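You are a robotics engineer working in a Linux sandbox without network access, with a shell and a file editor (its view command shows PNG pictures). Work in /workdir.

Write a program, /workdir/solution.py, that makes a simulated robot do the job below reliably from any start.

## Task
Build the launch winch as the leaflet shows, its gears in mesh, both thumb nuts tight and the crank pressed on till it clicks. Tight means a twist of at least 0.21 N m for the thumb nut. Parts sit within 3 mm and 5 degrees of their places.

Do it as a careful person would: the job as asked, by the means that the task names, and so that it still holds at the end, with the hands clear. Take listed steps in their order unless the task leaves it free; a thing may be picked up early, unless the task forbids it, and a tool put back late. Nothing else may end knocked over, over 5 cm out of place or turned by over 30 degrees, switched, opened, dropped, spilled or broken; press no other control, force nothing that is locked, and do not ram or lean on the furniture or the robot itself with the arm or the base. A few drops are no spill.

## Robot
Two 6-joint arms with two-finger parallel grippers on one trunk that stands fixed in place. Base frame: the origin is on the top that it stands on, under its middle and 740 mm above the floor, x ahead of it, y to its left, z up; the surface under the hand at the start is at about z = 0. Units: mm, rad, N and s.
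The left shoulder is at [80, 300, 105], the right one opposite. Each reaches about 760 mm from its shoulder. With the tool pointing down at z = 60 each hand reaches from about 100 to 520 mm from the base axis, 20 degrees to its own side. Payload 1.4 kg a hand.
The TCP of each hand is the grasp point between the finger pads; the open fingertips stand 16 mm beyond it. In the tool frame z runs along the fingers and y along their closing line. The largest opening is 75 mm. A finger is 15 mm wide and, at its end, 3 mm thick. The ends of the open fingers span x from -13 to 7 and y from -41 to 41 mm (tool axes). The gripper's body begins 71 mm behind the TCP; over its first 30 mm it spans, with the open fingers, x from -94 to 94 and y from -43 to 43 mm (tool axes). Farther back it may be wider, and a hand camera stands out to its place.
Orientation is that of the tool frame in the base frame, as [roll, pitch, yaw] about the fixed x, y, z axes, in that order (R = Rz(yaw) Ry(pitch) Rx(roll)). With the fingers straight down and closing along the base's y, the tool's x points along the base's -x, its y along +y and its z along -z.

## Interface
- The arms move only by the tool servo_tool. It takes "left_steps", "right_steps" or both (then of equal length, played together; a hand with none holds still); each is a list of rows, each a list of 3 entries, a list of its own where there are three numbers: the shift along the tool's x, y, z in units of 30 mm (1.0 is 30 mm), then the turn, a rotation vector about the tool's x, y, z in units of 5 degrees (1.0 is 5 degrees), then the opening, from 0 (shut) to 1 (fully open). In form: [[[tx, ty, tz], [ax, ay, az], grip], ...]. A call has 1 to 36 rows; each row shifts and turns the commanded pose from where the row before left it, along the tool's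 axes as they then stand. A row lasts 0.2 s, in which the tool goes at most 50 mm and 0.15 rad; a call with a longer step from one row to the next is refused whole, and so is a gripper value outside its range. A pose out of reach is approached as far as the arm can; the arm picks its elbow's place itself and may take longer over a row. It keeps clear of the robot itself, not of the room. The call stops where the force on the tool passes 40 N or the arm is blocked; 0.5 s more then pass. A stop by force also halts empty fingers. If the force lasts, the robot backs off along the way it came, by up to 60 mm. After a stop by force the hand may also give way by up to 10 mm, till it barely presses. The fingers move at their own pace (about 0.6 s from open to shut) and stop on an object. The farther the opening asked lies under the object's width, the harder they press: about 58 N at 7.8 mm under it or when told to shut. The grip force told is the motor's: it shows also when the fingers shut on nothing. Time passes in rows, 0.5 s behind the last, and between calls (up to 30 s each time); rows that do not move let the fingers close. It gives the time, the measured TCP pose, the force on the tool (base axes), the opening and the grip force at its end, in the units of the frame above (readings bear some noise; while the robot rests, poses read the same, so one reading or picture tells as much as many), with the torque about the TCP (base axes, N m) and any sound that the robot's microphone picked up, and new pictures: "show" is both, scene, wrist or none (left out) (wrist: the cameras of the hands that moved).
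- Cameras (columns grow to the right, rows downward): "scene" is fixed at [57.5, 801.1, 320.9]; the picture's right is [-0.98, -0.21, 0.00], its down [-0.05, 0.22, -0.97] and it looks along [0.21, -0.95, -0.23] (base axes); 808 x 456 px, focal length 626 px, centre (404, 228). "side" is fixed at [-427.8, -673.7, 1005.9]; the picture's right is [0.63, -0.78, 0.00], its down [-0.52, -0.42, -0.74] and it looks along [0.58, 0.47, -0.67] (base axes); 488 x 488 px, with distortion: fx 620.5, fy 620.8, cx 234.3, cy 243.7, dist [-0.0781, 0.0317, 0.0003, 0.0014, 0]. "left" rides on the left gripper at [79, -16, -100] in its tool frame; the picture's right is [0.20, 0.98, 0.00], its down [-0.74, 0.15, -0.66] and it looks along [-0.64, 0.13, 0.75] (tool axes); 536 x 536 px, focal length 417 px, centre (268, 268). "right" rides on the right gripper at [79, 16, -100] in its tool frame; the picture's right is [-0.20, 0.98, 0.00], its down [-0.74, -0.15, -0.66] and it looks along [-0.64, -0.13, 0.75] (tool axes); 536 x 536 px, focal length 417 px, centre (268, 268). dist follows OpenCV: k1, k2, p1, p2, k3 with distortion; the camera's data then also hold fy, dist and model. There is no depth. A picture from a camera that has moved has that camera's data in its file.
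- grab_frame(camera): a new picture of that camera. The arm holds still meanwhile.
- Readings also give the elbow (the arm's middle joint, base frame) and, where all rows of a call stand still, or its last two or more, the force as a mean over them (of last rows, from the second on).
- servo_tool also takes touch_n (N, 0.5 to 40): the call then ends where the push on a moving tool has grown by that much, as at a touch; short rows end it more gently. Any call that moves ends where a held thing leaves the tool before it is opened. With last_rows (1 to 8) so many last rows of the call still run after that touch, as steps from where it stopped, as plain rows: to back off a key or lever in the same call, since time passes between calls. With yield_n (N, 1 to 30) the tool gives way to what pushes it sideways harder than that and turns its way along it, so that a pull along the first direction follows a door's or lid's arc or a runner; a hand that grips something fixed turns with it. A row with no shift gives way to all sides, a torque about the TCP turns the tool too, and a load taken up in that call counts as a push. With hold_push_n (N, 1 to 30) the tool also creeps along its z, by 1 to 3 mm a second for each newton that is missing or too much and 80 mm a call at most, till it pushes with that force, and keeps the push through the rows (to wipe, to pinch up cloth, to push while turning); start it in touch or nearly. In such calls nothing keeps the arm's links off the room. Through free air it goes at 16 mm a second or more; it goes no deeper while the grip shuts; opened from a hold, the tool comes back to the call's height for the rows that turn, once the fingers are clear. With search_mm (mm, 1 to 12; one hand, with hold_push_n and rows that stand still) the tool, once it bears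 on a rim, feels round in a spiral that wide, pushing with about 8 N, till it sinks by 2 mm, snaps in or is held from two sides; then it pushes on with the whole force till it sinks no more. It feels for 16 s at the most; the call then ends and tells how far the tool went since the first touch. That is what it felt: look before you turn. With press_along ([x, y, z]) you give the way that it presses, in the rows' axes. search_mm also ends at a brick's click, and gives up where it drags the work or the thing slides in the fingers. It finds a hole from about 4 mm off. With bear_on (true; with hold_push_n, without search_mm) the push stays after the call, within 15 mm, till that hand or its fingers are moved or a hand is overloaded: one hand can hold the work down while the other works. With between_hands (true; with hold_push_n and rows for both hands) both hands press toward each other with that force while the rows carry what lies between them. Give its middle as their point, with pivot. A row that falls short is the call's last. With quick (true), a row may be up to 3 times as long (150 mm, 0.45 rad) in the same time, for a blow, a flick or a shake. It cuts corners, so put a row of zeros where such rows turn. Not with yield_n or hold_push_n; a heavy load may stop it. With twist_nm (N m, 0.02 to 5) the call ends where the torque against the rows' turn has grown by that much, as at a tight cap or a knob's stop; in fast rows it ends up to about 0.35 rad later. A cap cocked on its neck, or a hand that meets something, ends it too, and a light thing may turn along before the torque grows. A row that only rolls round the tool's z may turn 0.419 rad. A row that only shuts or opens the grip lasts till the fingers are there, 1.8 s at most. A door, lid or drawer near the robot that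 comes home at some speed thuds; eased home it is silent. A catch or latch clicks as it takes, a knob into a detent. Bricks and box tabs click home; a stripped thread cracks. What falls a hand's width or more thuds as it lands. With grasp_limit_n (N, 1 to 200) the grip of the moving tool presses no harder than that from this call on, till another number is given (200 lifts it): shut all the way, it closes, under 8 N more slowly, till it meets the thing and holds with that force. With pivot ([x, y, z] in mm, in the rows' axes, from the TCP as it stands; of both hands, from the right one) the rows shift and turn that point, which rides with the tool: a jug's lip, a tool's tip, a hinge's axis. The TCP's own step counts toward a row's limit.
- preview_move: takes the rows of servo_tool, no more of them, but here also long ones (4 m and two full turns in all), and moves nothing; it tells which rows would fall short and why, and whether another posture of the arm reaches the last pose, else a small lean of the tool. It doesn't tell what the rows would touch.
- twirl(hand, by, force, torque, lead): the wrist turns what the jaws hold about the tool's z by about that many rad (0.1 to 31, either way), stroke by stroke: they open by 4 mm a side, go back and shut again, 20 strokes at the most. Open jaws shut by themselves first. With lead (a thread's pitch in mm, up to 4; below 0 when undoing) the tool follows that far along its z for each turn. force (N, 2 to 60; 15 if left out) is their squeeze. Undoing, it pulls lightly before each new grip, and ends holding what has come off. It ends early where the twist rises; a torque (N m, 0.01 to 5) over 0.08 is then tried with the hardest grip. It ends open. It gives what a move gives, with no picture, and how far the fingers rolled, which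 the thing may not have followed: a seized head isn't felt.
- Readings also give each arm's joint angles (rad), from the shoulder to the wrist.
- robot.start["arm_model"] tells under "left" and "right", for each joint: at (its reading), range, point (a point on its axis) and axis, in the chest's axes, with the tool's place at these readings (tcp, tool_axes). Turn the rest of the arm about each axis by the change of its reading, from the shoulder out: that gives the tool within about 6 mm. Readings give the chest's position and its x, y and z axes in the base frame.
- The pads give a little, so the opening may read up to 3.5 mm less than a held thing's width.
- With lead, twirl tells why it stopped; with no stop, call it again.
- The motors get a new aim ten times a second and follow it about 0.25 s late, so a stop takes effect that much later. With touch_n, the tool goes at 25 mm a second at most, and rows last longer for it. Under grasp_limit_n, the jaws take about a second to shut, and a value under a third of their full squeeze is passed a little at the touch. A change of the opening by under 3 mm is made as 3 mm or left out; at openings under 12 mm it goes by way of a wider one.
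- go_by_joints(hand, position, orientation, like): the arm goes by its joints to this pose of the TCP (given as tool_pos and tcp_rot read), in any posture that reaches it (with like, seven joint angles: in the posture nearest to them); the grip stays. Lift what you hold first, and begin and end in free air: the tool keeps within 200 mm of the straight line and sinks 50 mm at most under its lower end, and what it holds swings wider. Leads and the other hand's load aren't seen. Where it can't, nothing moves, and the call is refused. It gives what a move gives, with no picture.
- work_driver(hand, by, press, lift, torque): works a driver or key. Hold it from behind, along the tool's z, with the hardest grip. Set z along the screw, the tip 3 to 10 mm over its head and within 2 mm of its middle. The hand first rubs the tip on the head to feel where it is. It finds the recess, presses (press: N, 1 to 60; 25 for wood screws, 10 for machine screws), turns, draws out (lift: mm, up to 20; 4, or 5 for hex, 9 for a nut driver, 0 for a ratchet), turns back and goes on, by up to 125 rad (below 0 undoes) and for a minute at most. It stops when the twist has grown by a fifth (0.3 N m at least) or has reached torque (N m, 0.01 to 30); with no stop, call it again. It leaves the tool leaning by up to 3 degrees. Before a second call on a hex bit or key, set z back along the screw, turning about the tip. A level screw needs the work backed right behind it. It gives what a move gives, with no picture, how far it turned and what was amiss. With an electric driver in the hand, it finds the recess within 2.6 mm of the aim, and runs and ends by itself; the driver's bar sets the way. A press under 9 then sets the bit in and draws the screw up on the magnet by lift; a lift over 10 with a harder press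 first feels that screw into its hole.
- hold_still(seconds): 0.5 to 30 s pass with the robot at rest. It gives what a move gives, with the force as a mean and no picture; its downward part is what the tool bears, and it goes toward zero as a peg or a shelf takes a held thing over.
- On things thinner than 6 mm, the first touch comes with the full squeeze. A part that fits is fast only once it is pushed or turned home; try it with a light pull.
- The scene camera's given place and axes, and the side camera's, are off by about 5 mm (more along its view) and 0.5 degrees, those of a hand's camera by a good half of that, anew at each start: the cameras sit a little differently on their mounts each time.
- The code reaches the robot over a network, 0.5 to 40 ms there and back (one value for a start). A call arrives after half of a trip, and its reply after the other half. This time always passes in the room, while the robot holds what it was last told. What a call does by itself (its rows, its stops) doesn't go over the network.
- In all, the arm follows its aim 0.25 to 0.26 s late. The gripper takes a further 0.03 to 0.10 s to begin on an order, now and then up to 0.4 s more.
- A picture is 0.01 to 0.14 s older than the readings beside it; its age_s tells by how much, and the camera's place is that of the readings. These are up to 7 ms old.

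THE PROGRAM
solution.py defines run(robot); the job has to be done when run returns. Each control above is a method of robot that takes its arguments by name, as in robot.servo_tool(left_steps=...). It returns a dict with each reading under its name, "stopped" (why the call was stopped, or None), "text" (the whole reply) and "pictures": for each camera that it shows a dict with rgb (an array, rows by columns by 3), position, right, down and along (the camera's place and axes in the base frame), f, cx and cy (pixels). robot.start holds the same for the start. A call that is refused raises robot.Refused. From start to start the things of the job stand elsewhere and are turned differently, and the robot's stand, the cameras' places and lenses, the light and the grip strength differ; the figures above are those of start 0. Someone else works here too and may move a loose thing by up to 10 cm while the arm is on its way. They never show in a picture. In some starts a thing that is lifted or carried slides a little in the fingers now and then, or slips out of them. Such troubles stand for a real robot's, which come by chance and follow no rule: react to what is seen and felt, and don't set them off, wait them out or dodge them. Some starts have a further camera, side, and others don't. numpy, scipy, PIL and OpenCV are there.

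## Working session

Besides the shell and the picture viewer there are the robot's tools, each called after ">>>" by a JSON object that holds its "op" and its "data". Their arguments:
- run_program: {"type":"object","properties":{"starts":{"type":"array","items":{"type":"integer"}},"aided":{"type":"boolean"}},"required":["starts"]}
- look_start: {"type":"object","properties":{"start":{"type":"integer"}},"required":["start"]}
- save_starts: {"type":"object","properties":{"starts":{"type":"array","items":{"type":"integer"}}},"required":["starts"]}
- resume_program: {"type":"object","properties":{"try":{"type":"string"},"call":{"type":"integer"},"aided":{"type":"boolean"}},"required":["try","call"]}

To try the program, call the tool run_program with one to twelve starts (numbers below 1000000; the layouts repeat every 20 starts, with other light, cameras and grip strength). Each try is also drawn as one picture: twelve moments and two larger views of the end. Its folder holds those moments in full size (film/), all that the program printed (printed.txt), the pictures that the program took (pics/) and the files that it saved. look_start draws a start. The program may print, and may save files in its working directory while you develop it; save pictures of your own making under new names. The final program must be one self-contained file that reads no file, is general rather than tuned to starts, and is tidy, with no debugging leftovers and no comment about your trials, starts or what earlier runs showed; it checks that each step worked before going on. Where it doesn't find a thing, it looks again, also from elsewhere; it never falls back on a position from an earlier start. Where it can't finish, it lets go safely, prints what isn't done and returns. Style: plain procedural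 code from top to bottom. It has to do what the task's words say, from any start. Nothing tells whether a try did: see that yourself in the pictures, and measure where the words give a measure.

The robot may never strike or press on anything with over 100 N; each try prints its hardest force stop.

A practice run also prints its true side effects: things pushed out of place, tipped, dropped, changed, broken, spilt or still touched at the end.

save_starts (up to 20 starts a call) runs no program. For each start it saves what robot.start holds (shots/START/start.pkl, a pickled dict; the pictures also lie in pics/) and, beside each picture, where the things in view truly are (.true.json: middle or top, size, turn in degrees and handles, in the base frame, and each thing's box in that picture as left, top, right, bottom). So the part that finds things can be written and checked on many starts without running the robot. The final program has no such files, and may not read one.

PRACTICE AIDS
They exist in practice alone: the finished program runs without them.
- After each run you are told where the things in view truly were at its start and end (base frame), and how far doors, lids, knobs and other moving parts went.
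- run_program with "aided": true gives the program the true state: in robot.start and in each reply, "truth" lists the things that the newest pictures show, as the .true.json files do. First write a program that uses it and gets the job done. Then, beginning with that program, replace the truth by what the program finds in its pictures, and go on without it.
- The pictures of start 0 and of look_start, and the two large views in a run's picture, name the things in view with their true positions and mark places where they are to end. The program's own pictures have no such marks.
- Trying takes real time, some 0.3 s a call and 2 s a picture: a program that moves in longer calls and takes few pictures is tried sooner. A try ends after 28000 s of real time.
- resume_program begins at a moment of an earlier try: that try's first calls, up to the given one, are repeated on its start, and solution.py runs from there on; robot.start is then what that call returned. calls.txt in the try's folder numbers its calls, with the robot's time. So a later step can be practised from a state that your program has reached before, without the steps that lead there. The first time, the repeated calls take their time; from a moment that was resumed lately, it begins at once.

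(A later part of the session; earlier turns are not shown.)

```bash
cd /workdir; wc -l src/*.py; cat build.sh; cat x3.py x4.py; cat src/g_parts.py
```

```text
   101 src/a_base.py
   171 src/b_shapes.py
   118 src/c_arm.py
   285 src/d_vision.py
   327 src/e_room.py
    50 src/f_find.py
   524 src/g_parts.py
   169 src/h_search.py
   258 src/i_plan.py
   231 src/j_hands.py
   149 src/k_fit.py
   103 src/l_fasten.py
   196 src/m_job.py
  2682 total
#!/bin/bash
# build.sh            -> final program ; build.sh x.py -> dev build
cd /workdir
python3 - "$@" <<'P'
import glob,sys
parts=[open(f).read().strip('\n') for f in sorted(glob.glob('src/[a-y]*.py'))]
if len(sys.argv)>1: parts+=[open(f).read() for f in ['dbg.py']+sys.argv[1:]]
open('solution.py','w').write('\n\n\n'.join(parts)+'\n')
P
python3 -m py_compile solution.py && wc -l solution.py
LAST = 13
traced('check_place', lambda r, t, view, part, *a: say('check', part.kind, r, '%.2f' % part.merit, rel(part.pose)))
traced('tighten', lambda r, t, arm, free: say('tighten', r, free, twist_felt(arm)))
traced('grip_nut', lambda r, t, arm, *a: say('  grip_nut', rel(tool_now(arm)), twist_felt(arm)))
traced('set_in', lambda r, t, step: mark('set_in'))
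traced('do_step', lambda r, t, step: None)
traced('recover', lambda r, t: mark('recovered'))
traced('shove', lambda r, t, part: mark('shove'))
traced('best_shove', lambda r, t, part, arms: say('best_shove', part.kind, rel(part.pose), r[0].hand, rel(r[1]), r[2]))
traced('locate', lambda r, t, *a: say('locate', r.kind, '%.2f d%.0f' % (r.merit, r.distance), rel(r.pose)))
traced('fallen_into_place', lambda r, t, *a: r and say('FALLEN INTO PLACE'))
traced('route', lambda r, t, arm, goal: arm.held and say('route', 'low' if len(r) == 4 else 'high', np.round(true_tool(arm, np.array(r))[:, 2, 3]), '%.1fs' % t))
def job():
    if not hasattr(world, 'done'):
        persist(get_bearings); persist(survey); world.done = 0; mark('survey')
        for p in world.parts: say(p.kind, round(p.merit, 2), rel(p.pose))
    for p in world.parts:
        if p.step: p.step = next(s for s in STEPS if (s.kind, s.y) == (p.step.kind, p.step.y))
    try:
        for step in STEPS[world.done:LAST]:
            say('=== STEP', step.kind, step.y)
            persist(do_step, step)
            world.done += 1; mark('done')
        print('ALL DONE')
    except Trouble:
        print('GAVE UP', world.done); persist(recover)
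    persist(clear_away)
exec(open('/workdir/x3.py').read())
_dice = np.random.default_rng(int(time.time() * 1000) % 100000 + os.getpid())
_send, _bring, _dropped, _tries_at, _shove_next = send, bring, set(), tries_at, []
ODDS = {'axle': 0.2, 'pinion': 0.4, 'short spacer': 0.3, 'tall spacer': 0.3, 'nut': 0.35}
def bring(arm, goal):
    global send
    key = (world.done, goal.entry > 0)
    if key not in _dropped and _dice.random() < ODDS.get(arm.held.kind, 0.5) * (1 if goal.entry else 0.3):
        def dropping(arm, rows, **o):
            global send
            if not arm.held: return _send(arm, rows, **o)
            send = _send; k = int(_dice.integers(2, max(len(rows) - 1, 3))); g = (arm.held.hold.width + 14) / 75
            _send(arm, rows[:k] + [[r[0], r[1], g] for r in rows[k:k + 2]] + [[[0, 0, 0], [0, 0, 0], g]] * 2 + [row(arm)] * 3)
            say('DROP', arm.held.kind, rel(held_pose(arm)), 'row', k, 'of', len(rows))
            return 'DROP ' + arm.held.kind
        send = dropping
    _dropped.add(key)
    try: return _bring(arm, goal)
    finally: send = _send
def tries_at(part):
    import sys
    if sys._getframe(1).f_code.co_name == 'fetch' and part.kind == 'axle' and not is_level(part.pose) and part.distance < NEAR and not _shove_next:
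        _shove_next.append(1); return 5
    return _tries_at(part)
# ---------------------------------------------------------------- finding the parts

# The parts that a blob of each colour may belong to, and the blob's least and greatest area in square mm.
BLOBS = {'orange': (('bridge',), 900, 9000), 'blue': (('blue gear',), 400, 4500),
         'green': (('green gear',), 400, 4500), 'red': (('drum', 'crank'), 50, 4500),
         'yellow': (('nut', 'pinion'), 150, 2600), 'white': (('short spacer', 'tall spacer'), 50, 750)}
COLOUR = {kind: colour for colour, (kinds, _, _) in BLOBS.items() for kind in kinds}
# The tilts, in degrees, at which a part may lie other than upright.
TILTS = {'pinion': (98,), 'short spacer': (90, 30), 'tall spacer': (90, 30), 'bridge': (),
         'blue gear': (15, 121, 180), 'green gear': (15, 128, 180), 'drum': (15, 120, 180), 'nut': (18, 48, 90, 180)}
# The crank's pitch and roll on either side, upright and nosed over; and on its back.
CRANK_RESTS = (((12, 92), (12, -92), (0, 0), (33.5, 0)), ((-40, 180),))
SURE, FAIR, LIKELY = 0.82, 0.72, 0.58
# The share of a part's edges that are black on black.
FAINT = {'crank': 0.12}
NEAR = 240.0


def balance_white(view):
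    """Takes the mat's colour in a registered picture as this camera's grey."""
    spots = carry(board_pose(), at_height(grid(1, 0.04) * (BOARD_HALF - 12) + BOARD_MIDDLE, BOARD_TOP))
    pixels = project(view, view.camera, spots)
    pixels = pixels[in_sight(view, pixels) & (distance_to('frame', board_pose(), spots) > 25)]
    if len(pixels) > 80:
        view.arm.grey = np.median(np.log(sample(view.rgb, pixels[None])[0] + 8), axis=0)


def paints(view):
    """Which pixels have each of the parts' colours."""
    red, green, blue = np.moveaxis(np.float32(np.log(view.rgb + 8) - view.arm.grey), 2, 0)
    warm, lime = red - green, green - blue
    light = cv2.morphologyEx(blue, cv2.MORPH_TOPHAT, np.ones((33, 33), np.uint8))
    masks = dict(blue=(warm < -0.3) & (lime < -0.35), green=(warm < -0.35) & (lime > 0.18),
                 red=(warm > 0.65) & (lime < 0.4), orange=(warm > 0.45) & (lime > 0.55),
                 yellow=(warm < 0.5) & (warm > -0.1) & (lime > 0.68),
                 white=(light > 0.25) & (blue > 0) & (np.abs(warm) < 0.13) & (np.abs(lime) < 0.2),
                 grey=(np.abs(warm) < 0.25) & (np.abs(lime) < 0.3),
                 black=(green < -0.7) & (np.abs(warm) < 0.3) & (np.abs(lime) < 0.35))
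    return {colour: mask & ~view.mask for colour, mask in masks.items()}


def paint_hull(mask, view, T, corners, low, high):
    """Paints an upright prism with these corners into a mask, if it is in front of the camera."""
    points = carry(T, np.vstack([at_height(corners, low), at_height(corners, high)]))
    if carry(inverse(view.camera), points)[:, 2].min() > 10:
        fill(mask, hull(project(view, view.camera, points)))


def silhouette(view, kind, T):
    mask = np.zeros(view.size, np.uint8)
    for p in solids(kind):
        paint_hull(mask, view, T, outline(p)[::2], p.low, p.high)
    return mask > 0


def grown(mask, by):
    return cv2.dilate(np.uint8(mask), np.ones((2 * by + 1, 2 * by + 1), np.uint8)) > 0


def covered_by(view, things):
    return np.any([view.mask] + [grown(silhouette(view, kind, T), 2) for kind, T in things if kind != 'frame'], axis=0)


def robot_mask(view):
    """Where the trunk, the arms' feet and the other arm are in a picture."""
    balls = [(*point, 60) for point in np.linspace((0, 0, 10), (-150, 0, 450), 12)]
    for arm in world.arms.values():
        tool, links, _ = chain(arm, joints_now(arm))
        corners = [links[0] * [1, 1, 0], *links[1:3 if arm is view.arm else None]]
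        balls += [(*point, 48) for a, b in zip(corners, corners[1:]) for point in np.linspace(a, b, 8)]
        if arm is not view.arm:
            balls += [(*carry(tool, ball[:3]), ball[3] + 12) for ball in moving_balls(arm, opening_of(arm))[::3]]
    mask = np.zeros(view.size, np.uint8)
    for *point, radius in balls:
        depth = carry(inverse(view.camera), point)[2]
        if depth > 1.5 * radius:
            cv2.circle(mask, np.int32(project(view, view.camera, point)).tolist(), int(radius * view.focal / depth), 1, -1)
    return mask > 0


def colour_match(view, kind, T, hidden):
    """The share of a part that has its colour, less the share of its surroundings that has it."""
    if kind not in COLOUR:
        return 1.0
    shape, paint = silhouette(view, kind, T), view.paints[COLOUR[kind]]
    halo = grown(shape, 5) & ~grown(shape, 2)
    if kind == 'crank':
        paint = paint | view.paints['black'] & shape
    inside, outside = ((paint & area & ~hidden).sum() / max((area & ~hidden).sum(), 20) for area in (shape, halo))
    if COLOUR[kind] == 'white':
        points = carry(T, skin(kind))
        top = 0.8 * points[points[:, 2] > points[:, 2].max() - 3] + 0.2 * carry(T, middle_of(kind))
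        top[:, 2] += 0.1 * np.ptp(points[:, 2])
        inside = sample(np.float32(paint), project(view, view.camera, top)[None]).mean()
    if kind == 'bridge':
        yellow_ring = project(view, view.camera, carry(T, at_height(outline(ring(9.4, 0, (0, HOLES[0]))), 8)))
        red_ring = project(view, view.camera, carry(T, at_height(outline(ring(9.4, 0, (0, HOLES[3]))), 8)))
        inside -= 0.6 * sample(np.float32(paint & ~hidden), yellow_ring[None]).mean() + sample(np.float32(view.paints['yellow']), red_ring[None]).mean()
    return inside - 2 * outside


def middle_of(kind):
    return np.array([0, 0, max(p.high for p in solids(kind)) / 2])


def place_of(part):
    return carry(part.pose, middle_of(part.kind))


def is_level(T):
    return abs(T[2, 2]) > np.cos(4 * DEG)


def bearers(things):
    """The broad solids that stand level and so may bear a part, each with its pose."""
    return [(p, T) for kind, T in [('mat', board_pose()), *things] if T[2, 2] > np.cos(4 * DEG)
            for p in solids(kind) if p.radius + p.half.max() > 14.5]


def landings(view, kind, T, others):
    """The poses along the line of sight at which a part rests on the table or on top of something, the highest first."""
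    ray, points = unit(carry(T, middle_of(kind)) - view.camera[:3, 3]), carry(T, skin(kind))
    fall, broad = max(-ray[2], 0.05), bearers(others)
    slides = [(points[:, 2].min() - board_pose()[2, 3] - 0.4) / fall]
    for p, at in broad:
        ways = (points[:, 2] - at[2, 3] - p.high - 0.6) / fall
        meets = (side_distance(p, carry(inverse(at), points + ways[:, None] * ray)) < 1.5) & (ways < slides[0])
        if meets.any():
            slides.append(ways[meets].min())
    slides = np.sort(slides)
    free = np.diff(slides, prepend=-np.inf) > 4
    for p, at in broad:
        local = carry(inverse(at), points + slides[:, None, None] * ray)
        free &= ~((side_distance(p, local) < -2) & (local[..., 2] > p.low - 1) & (local[..., 2] < p.high - 2)).any(1)
    return [shifted(T, slide * ray) for slide in (slides[free] if free.any() else slides[:1])]


def laid(view, kind, T, others):
    """The nearest pose along the line of sight at which a part rests on something."""
    return min(landings(view, kind, T, others), key=lambda landing: abs(landing[2, 3] - T[2, 3]))


def rests(kind, lot):
    """The ways in which a part may lie: lot 0 has the usual ones, lot 1 the rarer, lot 2 chance ones, as if it leant on something."""
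    step = 15 if kind in ('crank', 'bridge', 'pinion') else 30
    headings = [spin(Z, yaw) for yaw in np.arange(0, 360, step) * DEG]
    if lot == 2 and kind == 'bridge':
        return [turn @ pose(turn=tilt) for turn in headings for tilt in world.chance.normal(0, (0.15, 0.4, 0), (30, 3))]
    if lot == 2:
        return [pose(turn=turn) for turn in Rotation.random(1500 if kind == 'crank' else 400, world.chance).as_rotvec()]
    if kind == 'crank':
        return [turn @ spin(Y, pitch * DEG) @ spin(X, roll * DEG) for turn in headings for pitch, roll in CRANK_RESTS[lot]]
    level = headings if kind == 'bridge' else headings[:1]
    return [turn @ spin(Y, tilt * DEG) for tilt in TILTS[kind] for turn in (headings if tilt < 180 else level)] if lot else level


def footprint(view, mask):
    """A mask's middle on the ground, and a complex number whose angle is twice its heading and whose size tells how slim it is."""
    spots = on_level(view, np.argwhere(mask[::2, ::2])[:, ::-1] * 2, 20)
    middle = spots.mean(0)
    around = (spots - middle) @ [1, 1j, 0]
    return middle, (around ** 2).sum() / (np.abs(around) ** 2 + 1e-9).sum()


def guesses_at(view, kind, turns, blob, others, hidden):
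    """A part in the likeliest of these orientations, resting where its colour covers a blob."""
    pixel, (middle, slimness), starts, guesses = np.argwhere(blob).mean(0)[::-1], footprint(view, blob), [], []
    all_painted = kind != 'crank' and COLOUR[kind] != 'white'
    for turn in turns:
        anchor = np.array([KNOB, 0, 29]) if kind == 'crank' else middle_of(kind) * (1 if all_painted or not is_level(turn) else 1.8)
        spot = on_level(view, pixel, BOARD_TOP + carry(turn, anchor)[2] - carry(turn, skin(kind))[:, 2].min())
        starts += landings(view, kind, pose(spot) @ turn @ pose(-anchor), others)
    for T in starts:
        overlap = colour_match(view, kind, T, hidden) if kind == 'crank' else 0.0
        for _ in range(3 * all_painted):
            shape = silhouette(view, kind, T) & ~hidden
            overlap = (shape & blob).sum() / (shape | blob).sum()
            if overlap < 0.15:
                break
            at, slim = footprint(view, shape)
            swing = np.angle(slimness / slim) / 2 * (abs(slimness) > 0.7 and (kind == 'bridge' or not is_level(T)))
            T = laid(view, kind, shifted(turned_about(T, at, np.clip(swing, -0.1, 0.1) * Z), middle - at), others)
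        guesses.append((overlap, T))
    guesses.sort(key=lambda guess: -guess[0])
    poses = [T for _, T in guesses[:6 if all_painted else 20 if kind == 'crank' else None]]
    if kind == 'bridge' and poses:
        return [poses[0] @ spin(Z, turn) @ pose(along * Y) for turn in (0, np.pi) for along in range(-100, 101, 5)]
    return poses


def in_own_axes(T, spread):
    """The covariance, in a pose's own axes, for shifts and turns of this spread along the base's."""
    R = np.kron(np.eye(2), T[:3, :3])
    return R.T @ np.diag(np.square(spread)) @ R


def teeth_of(kind):
    return [p.teeth for p in SHAPES[kind] if p.teeth]


def matched(view, kind, poses, others, reach):
    """These poses, each shifted to where its edges show best; the best first."""
    trials = []
    for T in poses:
        points, ways = visible_edges(view, view.camera, kind, T, others)
        if len(points) > 12:
            score, moved = best_shift(view, inverse(view.camera) @ T, points, ways, reach, max(1.0, reach / 6))
            trials.append((score, shifted(T, carry(view.camera @ moved, middle_of(kind)) - carry(T, middle_of(kind)))))
    return [T for _, T in sorted(trials, key=lambda trial: -trial[0])]


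def fit_part(view, kind, T, doubt, others, centre=None):
    """Fits a part's edges, trying each way that its teeth may stand. Gives its pose and the share of edges found."""
    def sights(at):
        return [(view, view.camera, *visible_edges(view, view.camera, kind, at, others))]

    teeth = teeth_of(kind)
    rounds = [np.arange(-2, 3) / 5 / teeth[0], np.arange(-3, 4) / 28][:len(teeth)] if teeth else [np.zeros(1)]
< truncated lines 295-338 >
...ign(T[2, 2]) * Z) if is_level(T) else T, others)
            T, found = fit_part(view, kind, lying, in_own_axes(lying, (4, 4, height, tilt, tilt, 8 * DEG)), others)
            if found > 0.4:
                fits.append((found + FAINT.get(kind, 0) - oddness(view, kind, T, others, hidden) - 0.015 * rank, kind, T))
    return max(fits, key=lambda fit: fit[0])


def fit_blob(view, kinds, blob, others, hidden):
    """The part that best explains a blob of colour: its merit, kind and pose."""
    pixel = np.argwhere(blob).mean(0)[::-1]
    distance = np.linalg.norm(on_level(view, pixel, 20) - view.camera[:3, 3])
    known = [part for part in world.parts + [new_part('bridge', board_pose() @ pose(BRIDGE_REST))]
             if not part.fixed and (silhouette(view, part.kind, part.pose) & blob).any()]
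    cut = (grown(blob, 2) & view.mask).any() or blob[[0, -1]].any() or blob[:, [0, -1]].any()
    thorough = not cut or distance < NEAR or kinds[0] == 'bridge'
    fits = []
    for lot in (None, 0, 1, 2)[:2 + thorough + (distance < NEAR and not world.astray.isdisjoint(kinds))]:
        for kind in kinds:
            poses = ([part.pose for part in known if part.kind == kind] if lot is None
                     else guesses_at(view, kind, rests(kind, lot), blob, others, hidden))
            fits.append(fit_lying(view, kind, poses, others, hidden, 6 * view.focal / distance))
        best = max(fits, key=lambda fit: fit[0])
        mistakable = lot is None and COLOUR[kinds[0]] == 'white' or not lot and best[1] == 'nut' and 'nut' in world.astray
        if best[0] > (FAIR if lot == 1 else SURE if thorough else LIKELY) and not mistakable:
            break
    return best


def within_bounds(view, spot, distance, margin):
    """Whether a spot is near enough to the camera, and not on the leaflet or beyond the board's surroundings."""
    return np.linalg.norm(spot - view.camera[:3, 3]) < distance and room_in_bounds(pose(spot)[None], np.zeros((1, 4)))[0] > margin


def blobs_of(view, colour, least, most, taken):
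    """The blobs of a colour that are of this size, near enough, and not explained yet."""
    paint = cv2.morphologyEx(np.uint8(view.paints[colour]), cv2.MORPH_CLOSE, np.ones((3, 3), np.uint8))
    count, labels, stats, pixels = cv2.connectedComponentsWithStats(paint)
    for label in np.argsort(-stats[1:, cv2.CC_STAT_AREA]) + 1:
        spot = on_level(view, pixels[label], 20)
        away, size = spot - view.camera[:3, 3], stats[label, cv2.CC_STAT_AREA]
        area = size * ((away @ view.camera[:3, 2]) / view.focal) ** 2 * (unit(away) @ view.camera[:3, 2])
        if size > 40 and least < area < most and within_bounds(view, spot, 450, -12) and taken[labels == label].mean() < 0.6:
            yield labels == label, area


def new_part(kind, T, merit=LIKELY, view=0, distance=500.0):
    """A loose part, with how well, in which picture and from how far it was seen."""
    return SimpleNamespace(kind=kind, pose=T, fixed=False, step=None, merit=merit, view=view, distance=distance)


def note_part(view, merit, kind, T):
    """Enters a find in the list of parts, unless it was seen better before."""
    find = new_part(kind, T, merit, view.number, np.linalg.norm(carry(T, middle_of(kind)) - view.camera[:3, 3]))
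    same = [part for part in world.parts if not part.fixed and COLOUR.get(part.kind) == COLOUR.get(kind)
            and np.linalg.norm(place_of(part) - place_of(find)) < (60 if kind == 'bridge' else 18)]
    if not same:
        world.parts.append(find)
    elif find.distance < NEAR or find.merit - find.distance / 1000 > same[0].merit - same[0].distance / 1000:
        vars(same[0]).update(vars(find))
    else:
        same[0].view = view.number


def loose_parts(kind):
    return [part for part in world.parts if part.kind == kind and not part.fixed]


def forget(part):
    world.parts = [other for other in world.parts if other is not part]


def gone_astray(kind, spot):
    """Notes that a part may now lie anyhow, somewhere near this spot."""
    world.astray.add(kind)
    world.missed = spot


def plainly_shown(view, part):
    """Whether a part's place is in the picture, near, and not hidden."""
    share = share_shown(view, part.kind, part.pose, things_in(view, but=part))
    return share > (0.4 if part.kind == 'bridge' else 0.8) and np.linalg.norm(place_of(part) - view.camera[:3, 3]) < 330


def see_parts(view):
    """Brings the list of loose parts up to date with a picture."""
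    taken = robot_mask(view)
    for colour, (kinds, least, most) in BLOBS.items():
        loose = [part for part in world.parts if not part.fixed and part.kind in kinds]
        others = [(kind, T) for kind, T in things_in(view) if not any(T is part.pose for part in loose)]
        hidden = covered_by(view, others) | frame_marks(view)
        explained = taken | hidden
        for blob, area in blobs_of(view, colour, least, most, explained):
            fitting = [kind for kind in kinds if colour != 'red' or (kind == 'drum') == (area > 450)]
            merit, kind, T = fit_blob(view, fitting, blob, others, hidden)
            if merit > LIKELY:
                note_part(view, merit, kind, T)
                explained |= grown(silhouette(view, kind, T), 3)
            else:
                view.puzzles.append((fitting, on_level(view, np.argwhere(blob).mean(0)[::-1], 20)))
        for part in loose:
            if part.view != view.number and plainly_shown(view, part):
                nearer = np.linalg.norm(place_of(part) - view.camera[:3, 3]) < part.distance
                if colour_match(view, part.kind, part.pose, hidden) < 0.15 or nearer and part.merit < 0.7:
                    forget(part)
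    if 'crank' in world.astray and not loose_parts('crank'):
        view.puzzles += [(['crank'], on_level(view, np.argwhere(blob).mean(0)[::-1], 20))
                         for blob, _ in blobs_of(view, 'black', 300, 1100, taken | covered_by(view, things_in(view)))]


def frame_marks(view):
    """Where the frame's rings, posts and label are in a picture."""
    mask = np.zeros(view.size, np.uint8)
    marks = [prism(15, PLATE_TOP, PLATE_TOP, (0, y)) for y in HOLES[::3]] + [prism(9, PLATE_TOP, STUD_TOP, (0, y)) for y in POSTS]
    for p in marks + [prism(0.5, BOARD_TOP + 3, PLATE_TOP - 2, (-36, 0), (0, 55))]:
        paint_hull(mask, view, board_pose(), outline(p), p.low, p.high)
    return mask > 0


def stands_at(view, kind, T, others, play=0.6):
    """Fits a part that should stand at this pose, held at its foot. Gives its pose and its merit."""
    T, found = fit_part(view, kind, T, np.diag(np.r_[play, play, 1.5, 2 * DEG, 2 * DEG, 8 * DEG] ** 2), others)
    return T, found + FAINT.get(kind, 0) - 0.25 * np.clip(0.5 - colour_match(view, kind, T, covered_by(view, others)), 0, 0.5)


def check_place(view, part):
    """Whether a fitted part shows in its place; if so, its pose is updated."""
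    T, merit = stands_at(view, part.kind, part.pose, things_in(view, but=part))
    good = merit > 0.55 and abs(T[2, 3] - part.pose[2, 3]) < (4.0 if part.kind in ('nut', 'crank') else 2.5)
    if good:
        part.pose, part.merit = T, merit
    return good


def see_axles(view):
    """Checks the holes of the rack for axles."""
    for at in RACK:
        T = board_pose() @ pose((*at, BOARD_TOP))
        there = [part for part in loose_parts('axle') if np.linalg.norm(place_of(part) - carry(T, middle_of('axle'))) < 8]
        part = there[0] if there else new_part('axle', T)
        distance = np.linalg.norm(place_of(part) - view.camera[:3, 3])
        others = things_in(view, but=part)
        shown, every = visible_edges(view, view.camera, 'axle', T, others)[0], edges_of('axle', T, view.camera[:3, 3])[0]
        if distance < 300 and len(shown) > 0.4 * len(every):
            T, merit = stands_at(view, 'axle', T, others, 0.6 if view.registered else 2.0)
            if merit > 0.7:
                note_part(view, merit, 'axle', T)
            elif merit < 0.4 and view.registered:
                forget(part)


def in_rack(part):
    return is_level(part.pose) and min(np.linalg.norm(carry(inverse(board_pose()), place_of(part))[:2] - RACK, axis=1)) < 8


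def grey_bars(view, free):
    """Where bars of an axle's size, streaked lengthwise, show on the ground: middles and headings, the clearest first."""
    middle = on_level(view, view.centre, 20)
    pixels = project(view, view.camera, middle + at_height(grid(250, 1), 0).reshape(501, 501, 3))
    free = sample(np.float32(free), pixels) * in_sight(view, pixels)
    level, finds = np.dstack([sample(view.tones.mean(2), pixels), free]), []
    for yaw in np.arange(0, 180, 6):
        turn = cv2.getRotationMatrix2D((250, 250), float(yaw), 1)
        tones, free = cv2.split(cv2.warpAffine(level, turn, (501, 501)))
        free = cv2.erode(free, np.ones((3, 9)))
        across, along = (np.abs(cv2.blur(np.gradient(tones, axis=axis), (9, 1))) for axis in (0, 1))
        streaks = np.clip((across - 2 * along - 0.03) / 0.15, 0, 1) * free
        inner, outer = (cv2.blur(streaks, size) / np.maximum(cv2.blur(free, size), 0.6) for size in ((64, 11), (96, 27)))
        score = inner - 0.9 * outer
        for row, column in np.argwhere((score == cv2.dilate(score, np.ones((21, 41)))) & (score > 0.2)):
            x, y = cv2.invertAffineTransform(turn) @ (column, row, 1) - 250
            finds.append((score[row, column], middle + (x, y, 0), yaw * DEG))
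    bars = []
    for _, spot, yaw in sorted(finds, key=lambda find: -find[0]):
        if all(np.linalg.norm(spot - other) > 25 for other, _ in bars) and within_bounds(view, spot, 380, 10):
            bars.append((spot, yaw))
    return bars


def board_lines(view):
    """Where the sides of the frame's plate, of the rack and of the board are in a picture."""
    mask, eye = np.zeros(view.size, np.uint8), carry(inverse(board_pose()), view.camera[:3, 3])
    for p in (PLATE, RACK_BAR, BOARD, BORDER):
        corners = outline(p)
        for a, b in zip(corners, np.roll(corners, -1, 0)):
            facing = np.cross(np.r_[b - a, 0], Z)[:2] @ (eye[:2] - a) > 0
            stops = np.linspace(a, b, 2 + int(np.linalg.norm(b - a) / 40))
            for ends in zip(stops, stops[1:]):
                paint_hull(mask, view, board_pose(), ends, p.low if facing else p.high, p.high)
    return grown(mask, 3)


def rod_scores(view, middle, axis, across, hidden):
    """For shifts along and across an axle, how much its length is streaked alike, and what is beside and past it not."""
    pixels = project(view, view.camera, middle + np.arange(-80, 81, 2)[:, None, None] * axis + np.arange(-21, 22)[:, None] * across)
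    shown = np.float32(cv2.erode(np.uint8(in_sight(view, pixels) & (sample(np.float32(hidden), pixels) < 0.5)), np.ones((1, 3))))
    slopes = np.gradient(sample(view.tones, pixels), axis=1) * shown[..., None]

    def stretch(values, first, last):
        return values[np.arange(25, 56) + np.arange(first, last + 1)[:, None]].mean(0)

    def band(values, width=13):
        return cv2.blur(np.float32(values), (width, 1))[:, 13:-13] * width + 1e-6

    def likeness(first, last, if_hidden):
        like = (stretch(slopes, first, last) * body).sum(2) + if_hidden * power * (1 - stretch(shown, first, last))
        return np.clip(np.abs(band(like)) / band(power), 0, 1)

    share = stretch(shown, -15, 15) + 1e-3
    body = stretch(slopes, -15, 15) / share[..., None]
    power = (body ** 2).sum(2)
    ends = likeness(-16, -12, 0.7) - likeness(-24, -19, 0.3), likeness(12, 16, 0.7) - likeness(19, 24, 0.3)
    alike = band(power) / band(stretch(slopes ** 2, -15, 15).sum(2) / share)
    alone = band(power) / (band(power, 27) + 0.6)
    ridge = 1 - np.linalg.norm(band(body), axis=2) / band(np.sqrt(power))
    grey = band(stretch(sample(np.float32(view.paints['grey']), pixels), -15, 15), 7) / 7
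    return (np.maximum(0.75 * np.min(ends, 0) + 0.25 * np.max(ends, 0), 0) * alike * alone
            * np.clip([ridge / 0.7, grey / 0.6, band(share) / 8, band(share) / 8], 0, 1).prod(0))


def likeliest_rod(view, T, hidden):
    """The best score for an axle near this pose, and its pose then."""
    middle, trials = carry(T, middle_of('axle')), []
    for swing in np.arange(-12, 13, 2) * DEG:
        at = turned_about(T, middle, swing * Z)
        across = unit(np.cross(at[:3, 2], middle - view.camera[:3, 3]))
        scores = rod_scores(view, middle, at[:3, 2], across, hidden)
        i, j = np.unravel_index(scores.argmax(), scores.shape)
        trials.append((scores.max(), shifted(at, (2 * i - 30) * at[:3, 2] + (j - 8) * across)))
    return max(trials, key=lambda trial: trial[0])


def tilted_rods(view, T, others):
    """Poses in which an axle looks much as in this one, but leans on something."""
    ends, eye, poses = carry(T, [0 * Z, 70 * Z]), view.camera[:3, 3], []
    for tilt in (-24, -14, 14, 24):
        foot, head = eye + (ends - eye) * (1 + np.array([[1], [-1]]) * 35 * np.sin(tilt * DEG) / (eye[2] - ends[:, 2:]))
        at = aligned(shifted(T, (foot + head) / 2 - 35 * unit(head - foot) - ends[0]), unit(head - foot))
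        poses += [rest for rest in landings(view, 'axle', at, others) if steady('axle', rest, others)]
    return poses


def see_stray_axles(view):
    """Looks for axles that lie or stand outside the rack."""
    strays = [part for part in loose_parts('axle') if not in_rack(part)]
    others = [(kind, T) for kind, T in things_in(view) if not any(T is part.pose for part in strays)]
    hidden = covered_by(view, others) | frame_marks(view) | robot_mask(view) | board_lines(view)
    guesses = [(0.15, part.pose) for part in strays]
    for spot, yaw in grey_bars(view, view.paints['grey'] & ~hidden)[:12]:
        guesses.append((0, laid(view, 'axle', pose(spot) @ spin(Z, yaw) @ pose(-35 * X, 90 * DEG * Y), others)))
        if abs(wrapped(heading(spot - view.camera[:3, 3]) - yaw, np.pi)) < 10 * DEG:
            guesses += [(-0.1, T) for T in landings(view, 'axle', pose(spot - 35 * Z), others)]
    finds = [(bonus, *likeliest_rod(view, T, hidden)) for bonus, T in guesses]
    for bonus, score, T in sorted(finds, key=lambda find: -find[1] - min(find[0], 0)):
        shape, T = silhouette(view, 'axle', T), laid(view, 'axle', T, others)
        if score + bonus > 0.33 and within_bounds(view, carry(T, middle_of('axle')), 400, 18) and hidden[shape].mean() < 0.55:
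            near = np.linalg.norm(T[:3, 3] - view.camera[:3, 3]) < NEAR + 35
            ways = [T] + (tilted_rods(view, T, others) if near and not is_level(T) else [])
            merit, _, fitted = max((fit_lying(view, 'axle', [rest], others, hidden, 6) for rest in ways), key=lambda fit: fit[0])
            note_part(view, 0.4 + 0.6 * score, 'axle', fitted if merit > 0.55 else T)
            hidden |= grown(shape, 4)
    for part in strays:
        if part.view != view.number and plainly_shown(view, part) and np.linalg.norm(place_of(part) - view.camera[:3, 3]) < part.distance + 30:
            forget(part)
```

```bash
cd /workdir; cat src/a_base.py src/b_shapes.py; cat t52.py
```

```text
"""Builds the launch winch with two soft arms, guided by the hand cameras.

The arms' readings are some degrees off, so every picture of the board also
corrects a model of the arm. Parts are found by colour and outline, measured
again in the fingers, and fitted with a light push. Units: mm, rad, N.
"""
from functools import cache
from types import SimpleNamespace

import cv2
import numpy as np
from scipy.spatial import ConvexHull
from scipy.spatial.transform import Rotation

HANDS = ('right', 'left')
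SIDE = {'right': -1.0, 'left': 1.0}
X, Y, Z = np.eye(3)
DOWN = np.diag([-1.0, 1.0, -1.0, 1.0])
DEG = np.pi / 180

world = SimpleNamespace()


class Trouble(Exception):
    """A step did not work."""


# ---------------------------------------------------------------- poses

def pose(position=(0, 0, 0), turn=(0, 0, 0)):
    """A 4 x 4 pose from a position and a rotation vector."""
    T = np.eye(4)
    T[:3, :3] = cv2.Rodrigues(np.array(turn, float))[0]
    T[:3, 3] = position
    return T


def spin(axis, angle):
    return pose(turn=np.asarray(axis) * angle)


def inverse(T):
    return np.linalg.inv(T)


def carry(T, points):
    return np.asarray(points, float) @ T[:3, :3].T + T[:3, 3]


def turn_of(T):
    return Rotation.from_matrix(T[:3, :3]).as_rotvec()


def offset(A, B):
    """The shift and turn that lead from pose A to pose B, in A's axes."""
    D = inverse(A) @ B
    return np.r_[D[:3, 3], turn_of(D)]


def nudged(T, step):
    return T @ pose(step[:3], step[3:])


def shifted(T, shift):
    return pose(shift) @ T


def turned_about(T, point, turn):
    return pose(point, turn) @ pose(-np.asarray(point)) @ T


def between(A, B, share):
    return nudged(A, offset(A, B) * share)


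def unit(v):
    return v / (np.linalg.norm(v, axis=-1, keepdims=True) + 1e-12)


def angle_between(a, b):
    return np.arccos(np.clip(unit(a) @ unit(b), -1, 1))


def aligned(T, axis):
    """T turned about its origin, the shortest way, till its z is that axis."""
    return turned_about(T, T[:3, 3], unit(np.cross(T[:3, 2], axis)) * angle_between(T[:3, 2], axis))


def wrapped(angle, period=2 * np.pi):
    return (angle + period / 2) % period - period / 2


def heading(v):
    return np.arctan2(v[1], v[0])


def tool_turn(yaw, lean):
    """Fingers down, the camera looking toward yaw, the tips leaning ahead."""
    return spin(Z, yaw) @ spin(Y, -lean) @ DOWN


# ---------------------------------------------------------------- the kit

def prism(radius, low, high, at=(0, 0), half=(0, 0), teeth=0, rims='tb', step=2.0):
    """An upright cylinder, gear or rounded slab; rims tells which of its edges show."""
    return SimpleNamespace(radius=radius, low=low, high=high, at=np.array(at, float),
                           half=np.array(half, float), teeth=teeth, rims=rims, step=step)


def ring(radius, height, at=(0, 0), half=(0, 0), step=2.0):
    """A line on a surface, such as a hole's rim."""
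    return prism(radius, height, height, at, half, rims='t', step=step)


BOARD_TOP, PLATE_TOP, POST_TOP, STUD_TOP = 8.6, 26.6, 72.6, 92.6
BOARD_MIDDLE, BOARD_HALF = np.array([35.0, 0.0]), np.array([150.0, 320.0])
HOLES, HOLE_DEPTH = (57.0, 17.0, -23.0, -63.0), 14.0
POSTS = (105.0, -105.0)
RACK, RACK_TOP = [(-60.0, y) for y in (178.0, 214.0, 250.0, 286.0)], 21.5
BRIDGE_REST = (123.0, 0.0, 18.6)
PEG = (130.0, 200.0)
KNOB = 23.8
TOOTH_DEPTH, TOOTH_TIP, TOOTH_ROOT = 4.05, 0.093, 0.334
FIRST_TOOTH = {12: 0.0, 28: np.pi / 28}
WHEEL, SMALL_WHEEL = prism(30, 0.8, 7.6, teeth=28), prism(14.1, 7.6, 17.2, teeth=12, rims='t')
BOARD = prism(1, 0, BOARD_TOP - 0.3, BOARD_MIDDLE, BOARD_HALF - 1, rims='')
BORDER = ring(0.1, BOARD_TOP, BOARD_MIDDLE, BOARD_HALF - 4.1, step=8)
PLATE = prism(8.3, BOARD_TOP, PLATE_TOP - 0.3, half=(27.7, 111.7), rims='t', step=5)
RACK_BAR = prism(3, BOARD_TOP, RACK_TOP - 0.2, (-60, 232), (11, 67), rims='t', step=5)

SHAPES = {
    'mat': [BOARD, BORDER],
    'frame': [PLATE,
              *[ring(radius, PLATE_TOP + 0.3, (0, HOLES[0])) for radius in (8.7, 12.2)],
              *[ring(radius, PLATE_TOP + 0.3, (0, HOLES[3])) for radius in (10.0, 12.9)],
              *[ring(4.8, PLATE_TOP - 0.7, (0, y), step=3) for y in HOLES],
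              *[prism(8, PLATE_TOP, POST_TOP, (0, y), rims='t', step=3) for y in POSTS],
              *[prism(3.9, POST_TOP, STUD_TOP - 1, (0, y), rims='') for y in POSTS],
              RACK_BAR,
              *[ring(5.7, RACK_TOP - 0.3, at, step=3) for at in RACK],
              *[prism(0.5, BOARD_TOP, BRIDGE_REST[2], (123, y), (19.5, 4.5), rims='') for y in (85, -85)],
              prism(4.4, BOARD_TOP, 17, PEG, rims='t')],
    'axle': [prism(5, 1.7, 68.3), ring(3.5, 70), ring(3.5, 0)],
    'pinion': [prism(5, 1.7, 15, rims='b'), ring(3.5, 0), prism(14.1, 15.2, 22.6, teeth=12),
               prism(7.9, 22.6, 59.2, rims='t'), prism(5, 59.2, 82.5, rims='t'), ring(3.5, 84)],
    'short spacer': [prism(9, 0.4, 8.6), ring(5.4, 8.8), ring(5.4, 0.2)],
    'tall spacer': [prism(9, 0.4, 17.6), ring(5.4, 17.8), ring(5.4, 0.2)],
    'blue gear': [WHEEL, SMALL_WHEEL, prism(8, 17.2, 44.5, rims='t'), ring(5.05, 44.6), ring(5.05, 0.7)],
    'green gear': [WHEEL, SMALL_WHEEL, prism(8, 17.2, 35.5, rims='t'), ring(5.05, 35.6), ring(5.05, 0.7)],
    'drum': [WHEEL, prism(15.1, 7.6, 24.7, rims='b'), prism(19.1, 24.7, 26.5), ring(5.05, 26.7), ring(5.05, 0.7)],
    'bridge': [prism(13.1, 0.5, 6.5, half=(0, 105), rims='b', step=4), ring(13.1, 7.6, half=(0, 105), step=4),
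               *[ring(5.2, 6.5, (0, y), step=3) for y in HOLES], *[ring(4.1, 6.5, (0, y), step=3) for y in POSTS],
               *[ring(radius, 8.1, (0, y), step=3) for radius in (7.8, 11.0) for y in HOLES[::3]]],
    'nut': [prism(7.6, 0.3, 5.1), prism(13.5, 5.2, 13.6), ring(4, 13.7), ring(4, 0.1)],
    'crank': [prism(10.7, 0.1, 17.1), ring(5.3, 0), prism(0.5, 12.4, 17, (19.1, 0), (9.7, 5.4)),
              prism(6.4, 21, 35, (KNOB, 0), rims=''), prism(4.3, 17, 39, (KNOB, 0), rims='t', step=2.5)],
}


def tooth_radius(p, angle):
    """A gear's radius at this angle."""
    from_tooth = np.abs(wrapped((angle - FIRST_TOOTH[p.teeth]) * p.teeth)) / (2 * np.pi)
    return p.radius - TOOTH_DEPTH * np.clip((from_tooth - TOOTH_TIP) / (TOOTH_ROOT - TOOTH_TIP), 0, 1)


def side_distance(p, xy, toothed=False):
    """How far these points lie outside a prism's outline."""
    x, y = xy[..., 0] - p.at[0], xy[..., 1] - p.at[1]
    radius = tooth_radius(p, np.arctan2(y, x)) if toothed and p.teeth else p.radius
    dx, dy = np.abs(x) - p.half[0], np.abs(y) - p.half[1]
    return np.hypot(np.maximum(dx, 0), np.maximum(dy, 0)) + np.minimum(np.maximum(dx, dy), 0) - radius


def solids(kind):
    return [p for p in SHAPES[kind] if p.high > p.low]


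def distance_to(kind, T, points):
    """How far these points lie outside a thing."""
    local = carry(inverse(T), points)
    nearest = np.full(local.shape[:-1], np.inf)
    for p in solids(kind):
        side = side_distance(p, local)
        end = np.maximum(p.low - local[..., 2], local[..., 2] - p.high)
        outside = np.hypot(np.maximum(side, 0), np.maximum(end, 0))
        nearest = np.minimum(nearest, outside + np.minimum(np.maximum(side, end), 0))
    return nearest


def outline(p):
    """A prism's outline as a closed polygon, counter-clockwise."""
    if p.teeth:
        corners = np.arange(p.teeth)[:, None] + np.array([-TOOTH_ROOT, -TOOTH_TIP, TOOTH_TIP, TOOTH_ROOT])
        angle = FIRST_TOOTH[p.teeth] + corners.ravel() * 2 * np.pi / p.teeth
        return p.at + tooth_radius(p, angle)[:, None] * np.c_[np.cos(angle), np.sin(angle)]
    angle = (np.arange(64) + 0.5) * np.pi / 32
    way = np.c_[np.cos(angle), np.sin(angle)]
    return p.at + p.radius * way + np.sign(way) * p.half


def rim_samples(p):
    """Points along a prism's outline and the outline's direction there."""
    corners = outline(p)
    sides = np.roll(corners, -1, 0) - corners
    if p.teeth:
        flank = np.tile([0, 0, 2, 2], p.teeth) + 4 * np.repeat(np.arange(p.teeth), 4)
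        share = np.tile([0.3, 0.75, 0.25, 0.7], p.teeth)
        return corners[flank] + share[:, None] * sides[flank], unit(sides[flank])
    ends = np.cumsum(np.linalg.norm(sides, axis=1))
    count = max(10, int(ends[-1] / p.step))
    way = (np.arange(count) + 0.5) * ends[-1] / count
    index = np.searchsorted(ends, way)
    along = unit(sides[index])
    return corners[index] + sides[index] - along * (ends[index] - way)[:, None], along


def at_height(xy, height):
    return np.c_[xy, np.full(len(xy), float(height))]


def edges_of(kind, T, eye):
    """Points on a thing's rims and flanks as seen from the eye, with their directions, in its own axes."""
    eye = carry(inverse(T), eye)
    points, ways = [], []
    for p in SHAPES[kind]:
        xy, along = rim_samples(p)
        for rim, height in (('t', p.high), ('b', p.low)):
            if rim in p.rims:
                points.append(at_height(xy, height))
                ways.append(at_height(along, 0))
        reach = np.linalg.norm(eye[:2] - p.at)
        if p.high - p.low > 3 and not p.teeth and not p.half.any() and reach > 2 * p.radius:
            heights = np.arange(p.low + 1, p.high - 0.9, p.step)
            for angle in heading(eye[:2] - p.at) + np.array([1, -1]) * np.arccos(p.radius / reach):
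                spot = p.at + p.radius * np.array([np.cos(angle), np.sin(angle)])
                points.append(np.c_[np.tile(spot, (len(heights), 1)), heights])
                ways.append(np.tile(Z, (len(heights), 1)))
    return np.vstack(points), np.vstack(ways)


def hidden_by(kind, T, eye, points, margin):
    """Which points the thing hides from the eye, were it thicker by the margin."""
    back = inverse(T)
    start = carry(back, points)
    ray = carry(back, eye) - start
    rise = np.where(np.abs(ray[:, 2]) < 1e-6, 1e-6, ray[:, 2])
    clear = (0.8 + 3 * max(margin, 0)) / np.linalg.norm(ray, axis=1)
    hidden = np.zeros(len(start), bool)
    for p in solids(kind):
        a, b = (p.low + 0.1 - start[:, 2]) / rise, (p.high - 0.1 - start[:, 2]) / rise
        first, last = np.maximum(np.minimum(a, b), clear), np.minimum(np.maximum(a, b), 1)
        closest = ((p.at - start[:, :2]) * ray[:, :2]).sum(1) / ((ray[:, :2] ** 2).sum(1) + 1e-9)
        shares = np.c_[np.linspace(first, last, 5).T, np.clip(closest, first, last)]
        depth = side_distance(p, start[:, None, :2] + shares[..., None] * ray[:, None, :2], True).min(1)
        hidden |= (first < last) & (depth < margin)
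    return hidden


# A finger's corners in tool axes, y counted from its gripping face.
FINGER = {name: np.array(corner) for name, corner in dict(
    tip_near=(6.4, 0, 14.7), tip_far=(-5.0, 0.1, 15.0), tip_back=(6.0, 2.8, 14.8), knuckle=(5.9, 7.5, -12.0),
    back=(6.2, 22.3, -48.0), pad_far=(-17.6, 0.1, 1.1), flank_far=(-52.6, 2.5, -37.5), root_near=(7.0, 3.3, -66.0),
    root_back=(6.5, 26.0, -66.0), root_far=(-78.0, 4.0, -66.0), root_far_back=(-78.0, 22.0, -66.0)).items()}
FINGER_PIECES = (('tip_near', 'tip_far', 'tip_back', 'knuckle', 'pad_far', 'flank_far', 'root_near'),
                 ('knuckle', 'back', 'flank_far', 'root_near', 'root_back', 'root_far', 'root_far_back'))
RAIL, SLIDER = np.array([4.8, 0, -72.9]), np.array([11.2, 0, -66.7])


def finger_corners(names, side, opening):
    return (np.array([FINGER[name] for name in names]) + [0, opening / 2, 0]) * [1, side, 1]


from vw import *
for n in (490,493,512,515,533,536):
    arm,e=restore('021_start70',n);v=look(arm)
    print(n,v.registered,[(round(float(p.merit),2),rel(p.pose)) for p in loose_parts('nut') if p.view==v.number])
at_mark('021_start70',512);p=loose_parts('nut')[0];g=goal_of(STEPS[11])
for xy in ((130,-125),(-70,-60),(70,200),(-70,100),(150,260),(80,-260)):
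    p.pose=resting('nut',spin(Y,np.pi),carry(board_pose(),(*xy,BOARD_TOP)));t=time.time();pl=best_relay(p,g,GAP)
    print(xy,pl and (pl.arm.hand,round(pl.cost,1),round(lean_of(pl.tool)/DEG),pl.hold.beyond,round(np.arccos(goal_pose(pl.goal)[2,2])/DEG)),'%.1fs'%(time.time()-t))
import vw;vw._logs.clear()
for n in (1062,1066,1121,1154,1156):
    arm,e=restore('021_start61',n);v=look(arm);print(n,[(k,np.round(carry(inverse(board_pose()),s))) for k,s in v.puzzles if 'crank' in k],[(round(float(p.merit),2),rel(p.pose)) for p in loose_parts('crank')])
arm,e=restore('021_start61',1192);look(arm);p=loose_parts('crank')[0];t=time.time();pl=best_relay(p,goal_of(STEPS[12]),GAP);print(pl and (pl.cost,rel(goal_pose(pl.goal)),pl.hold.width),time.time()-t)
a,tool,way=best_shove(p,world.arms.values());print(rel(p.pose),rel(tool),way)
vw._logs.clear()
for n in (402,580,679,774):
    arm,e=restore('021_start64',n);look(arm);p=loose_parts('bridge')[0];pl=best_relay(p,None,GAP);a,tool,way=best_shove(p,world.arms.values());print(rel(p.pose),pl and (pl.cost,pl.hold.frame[:3,3]),way)
```

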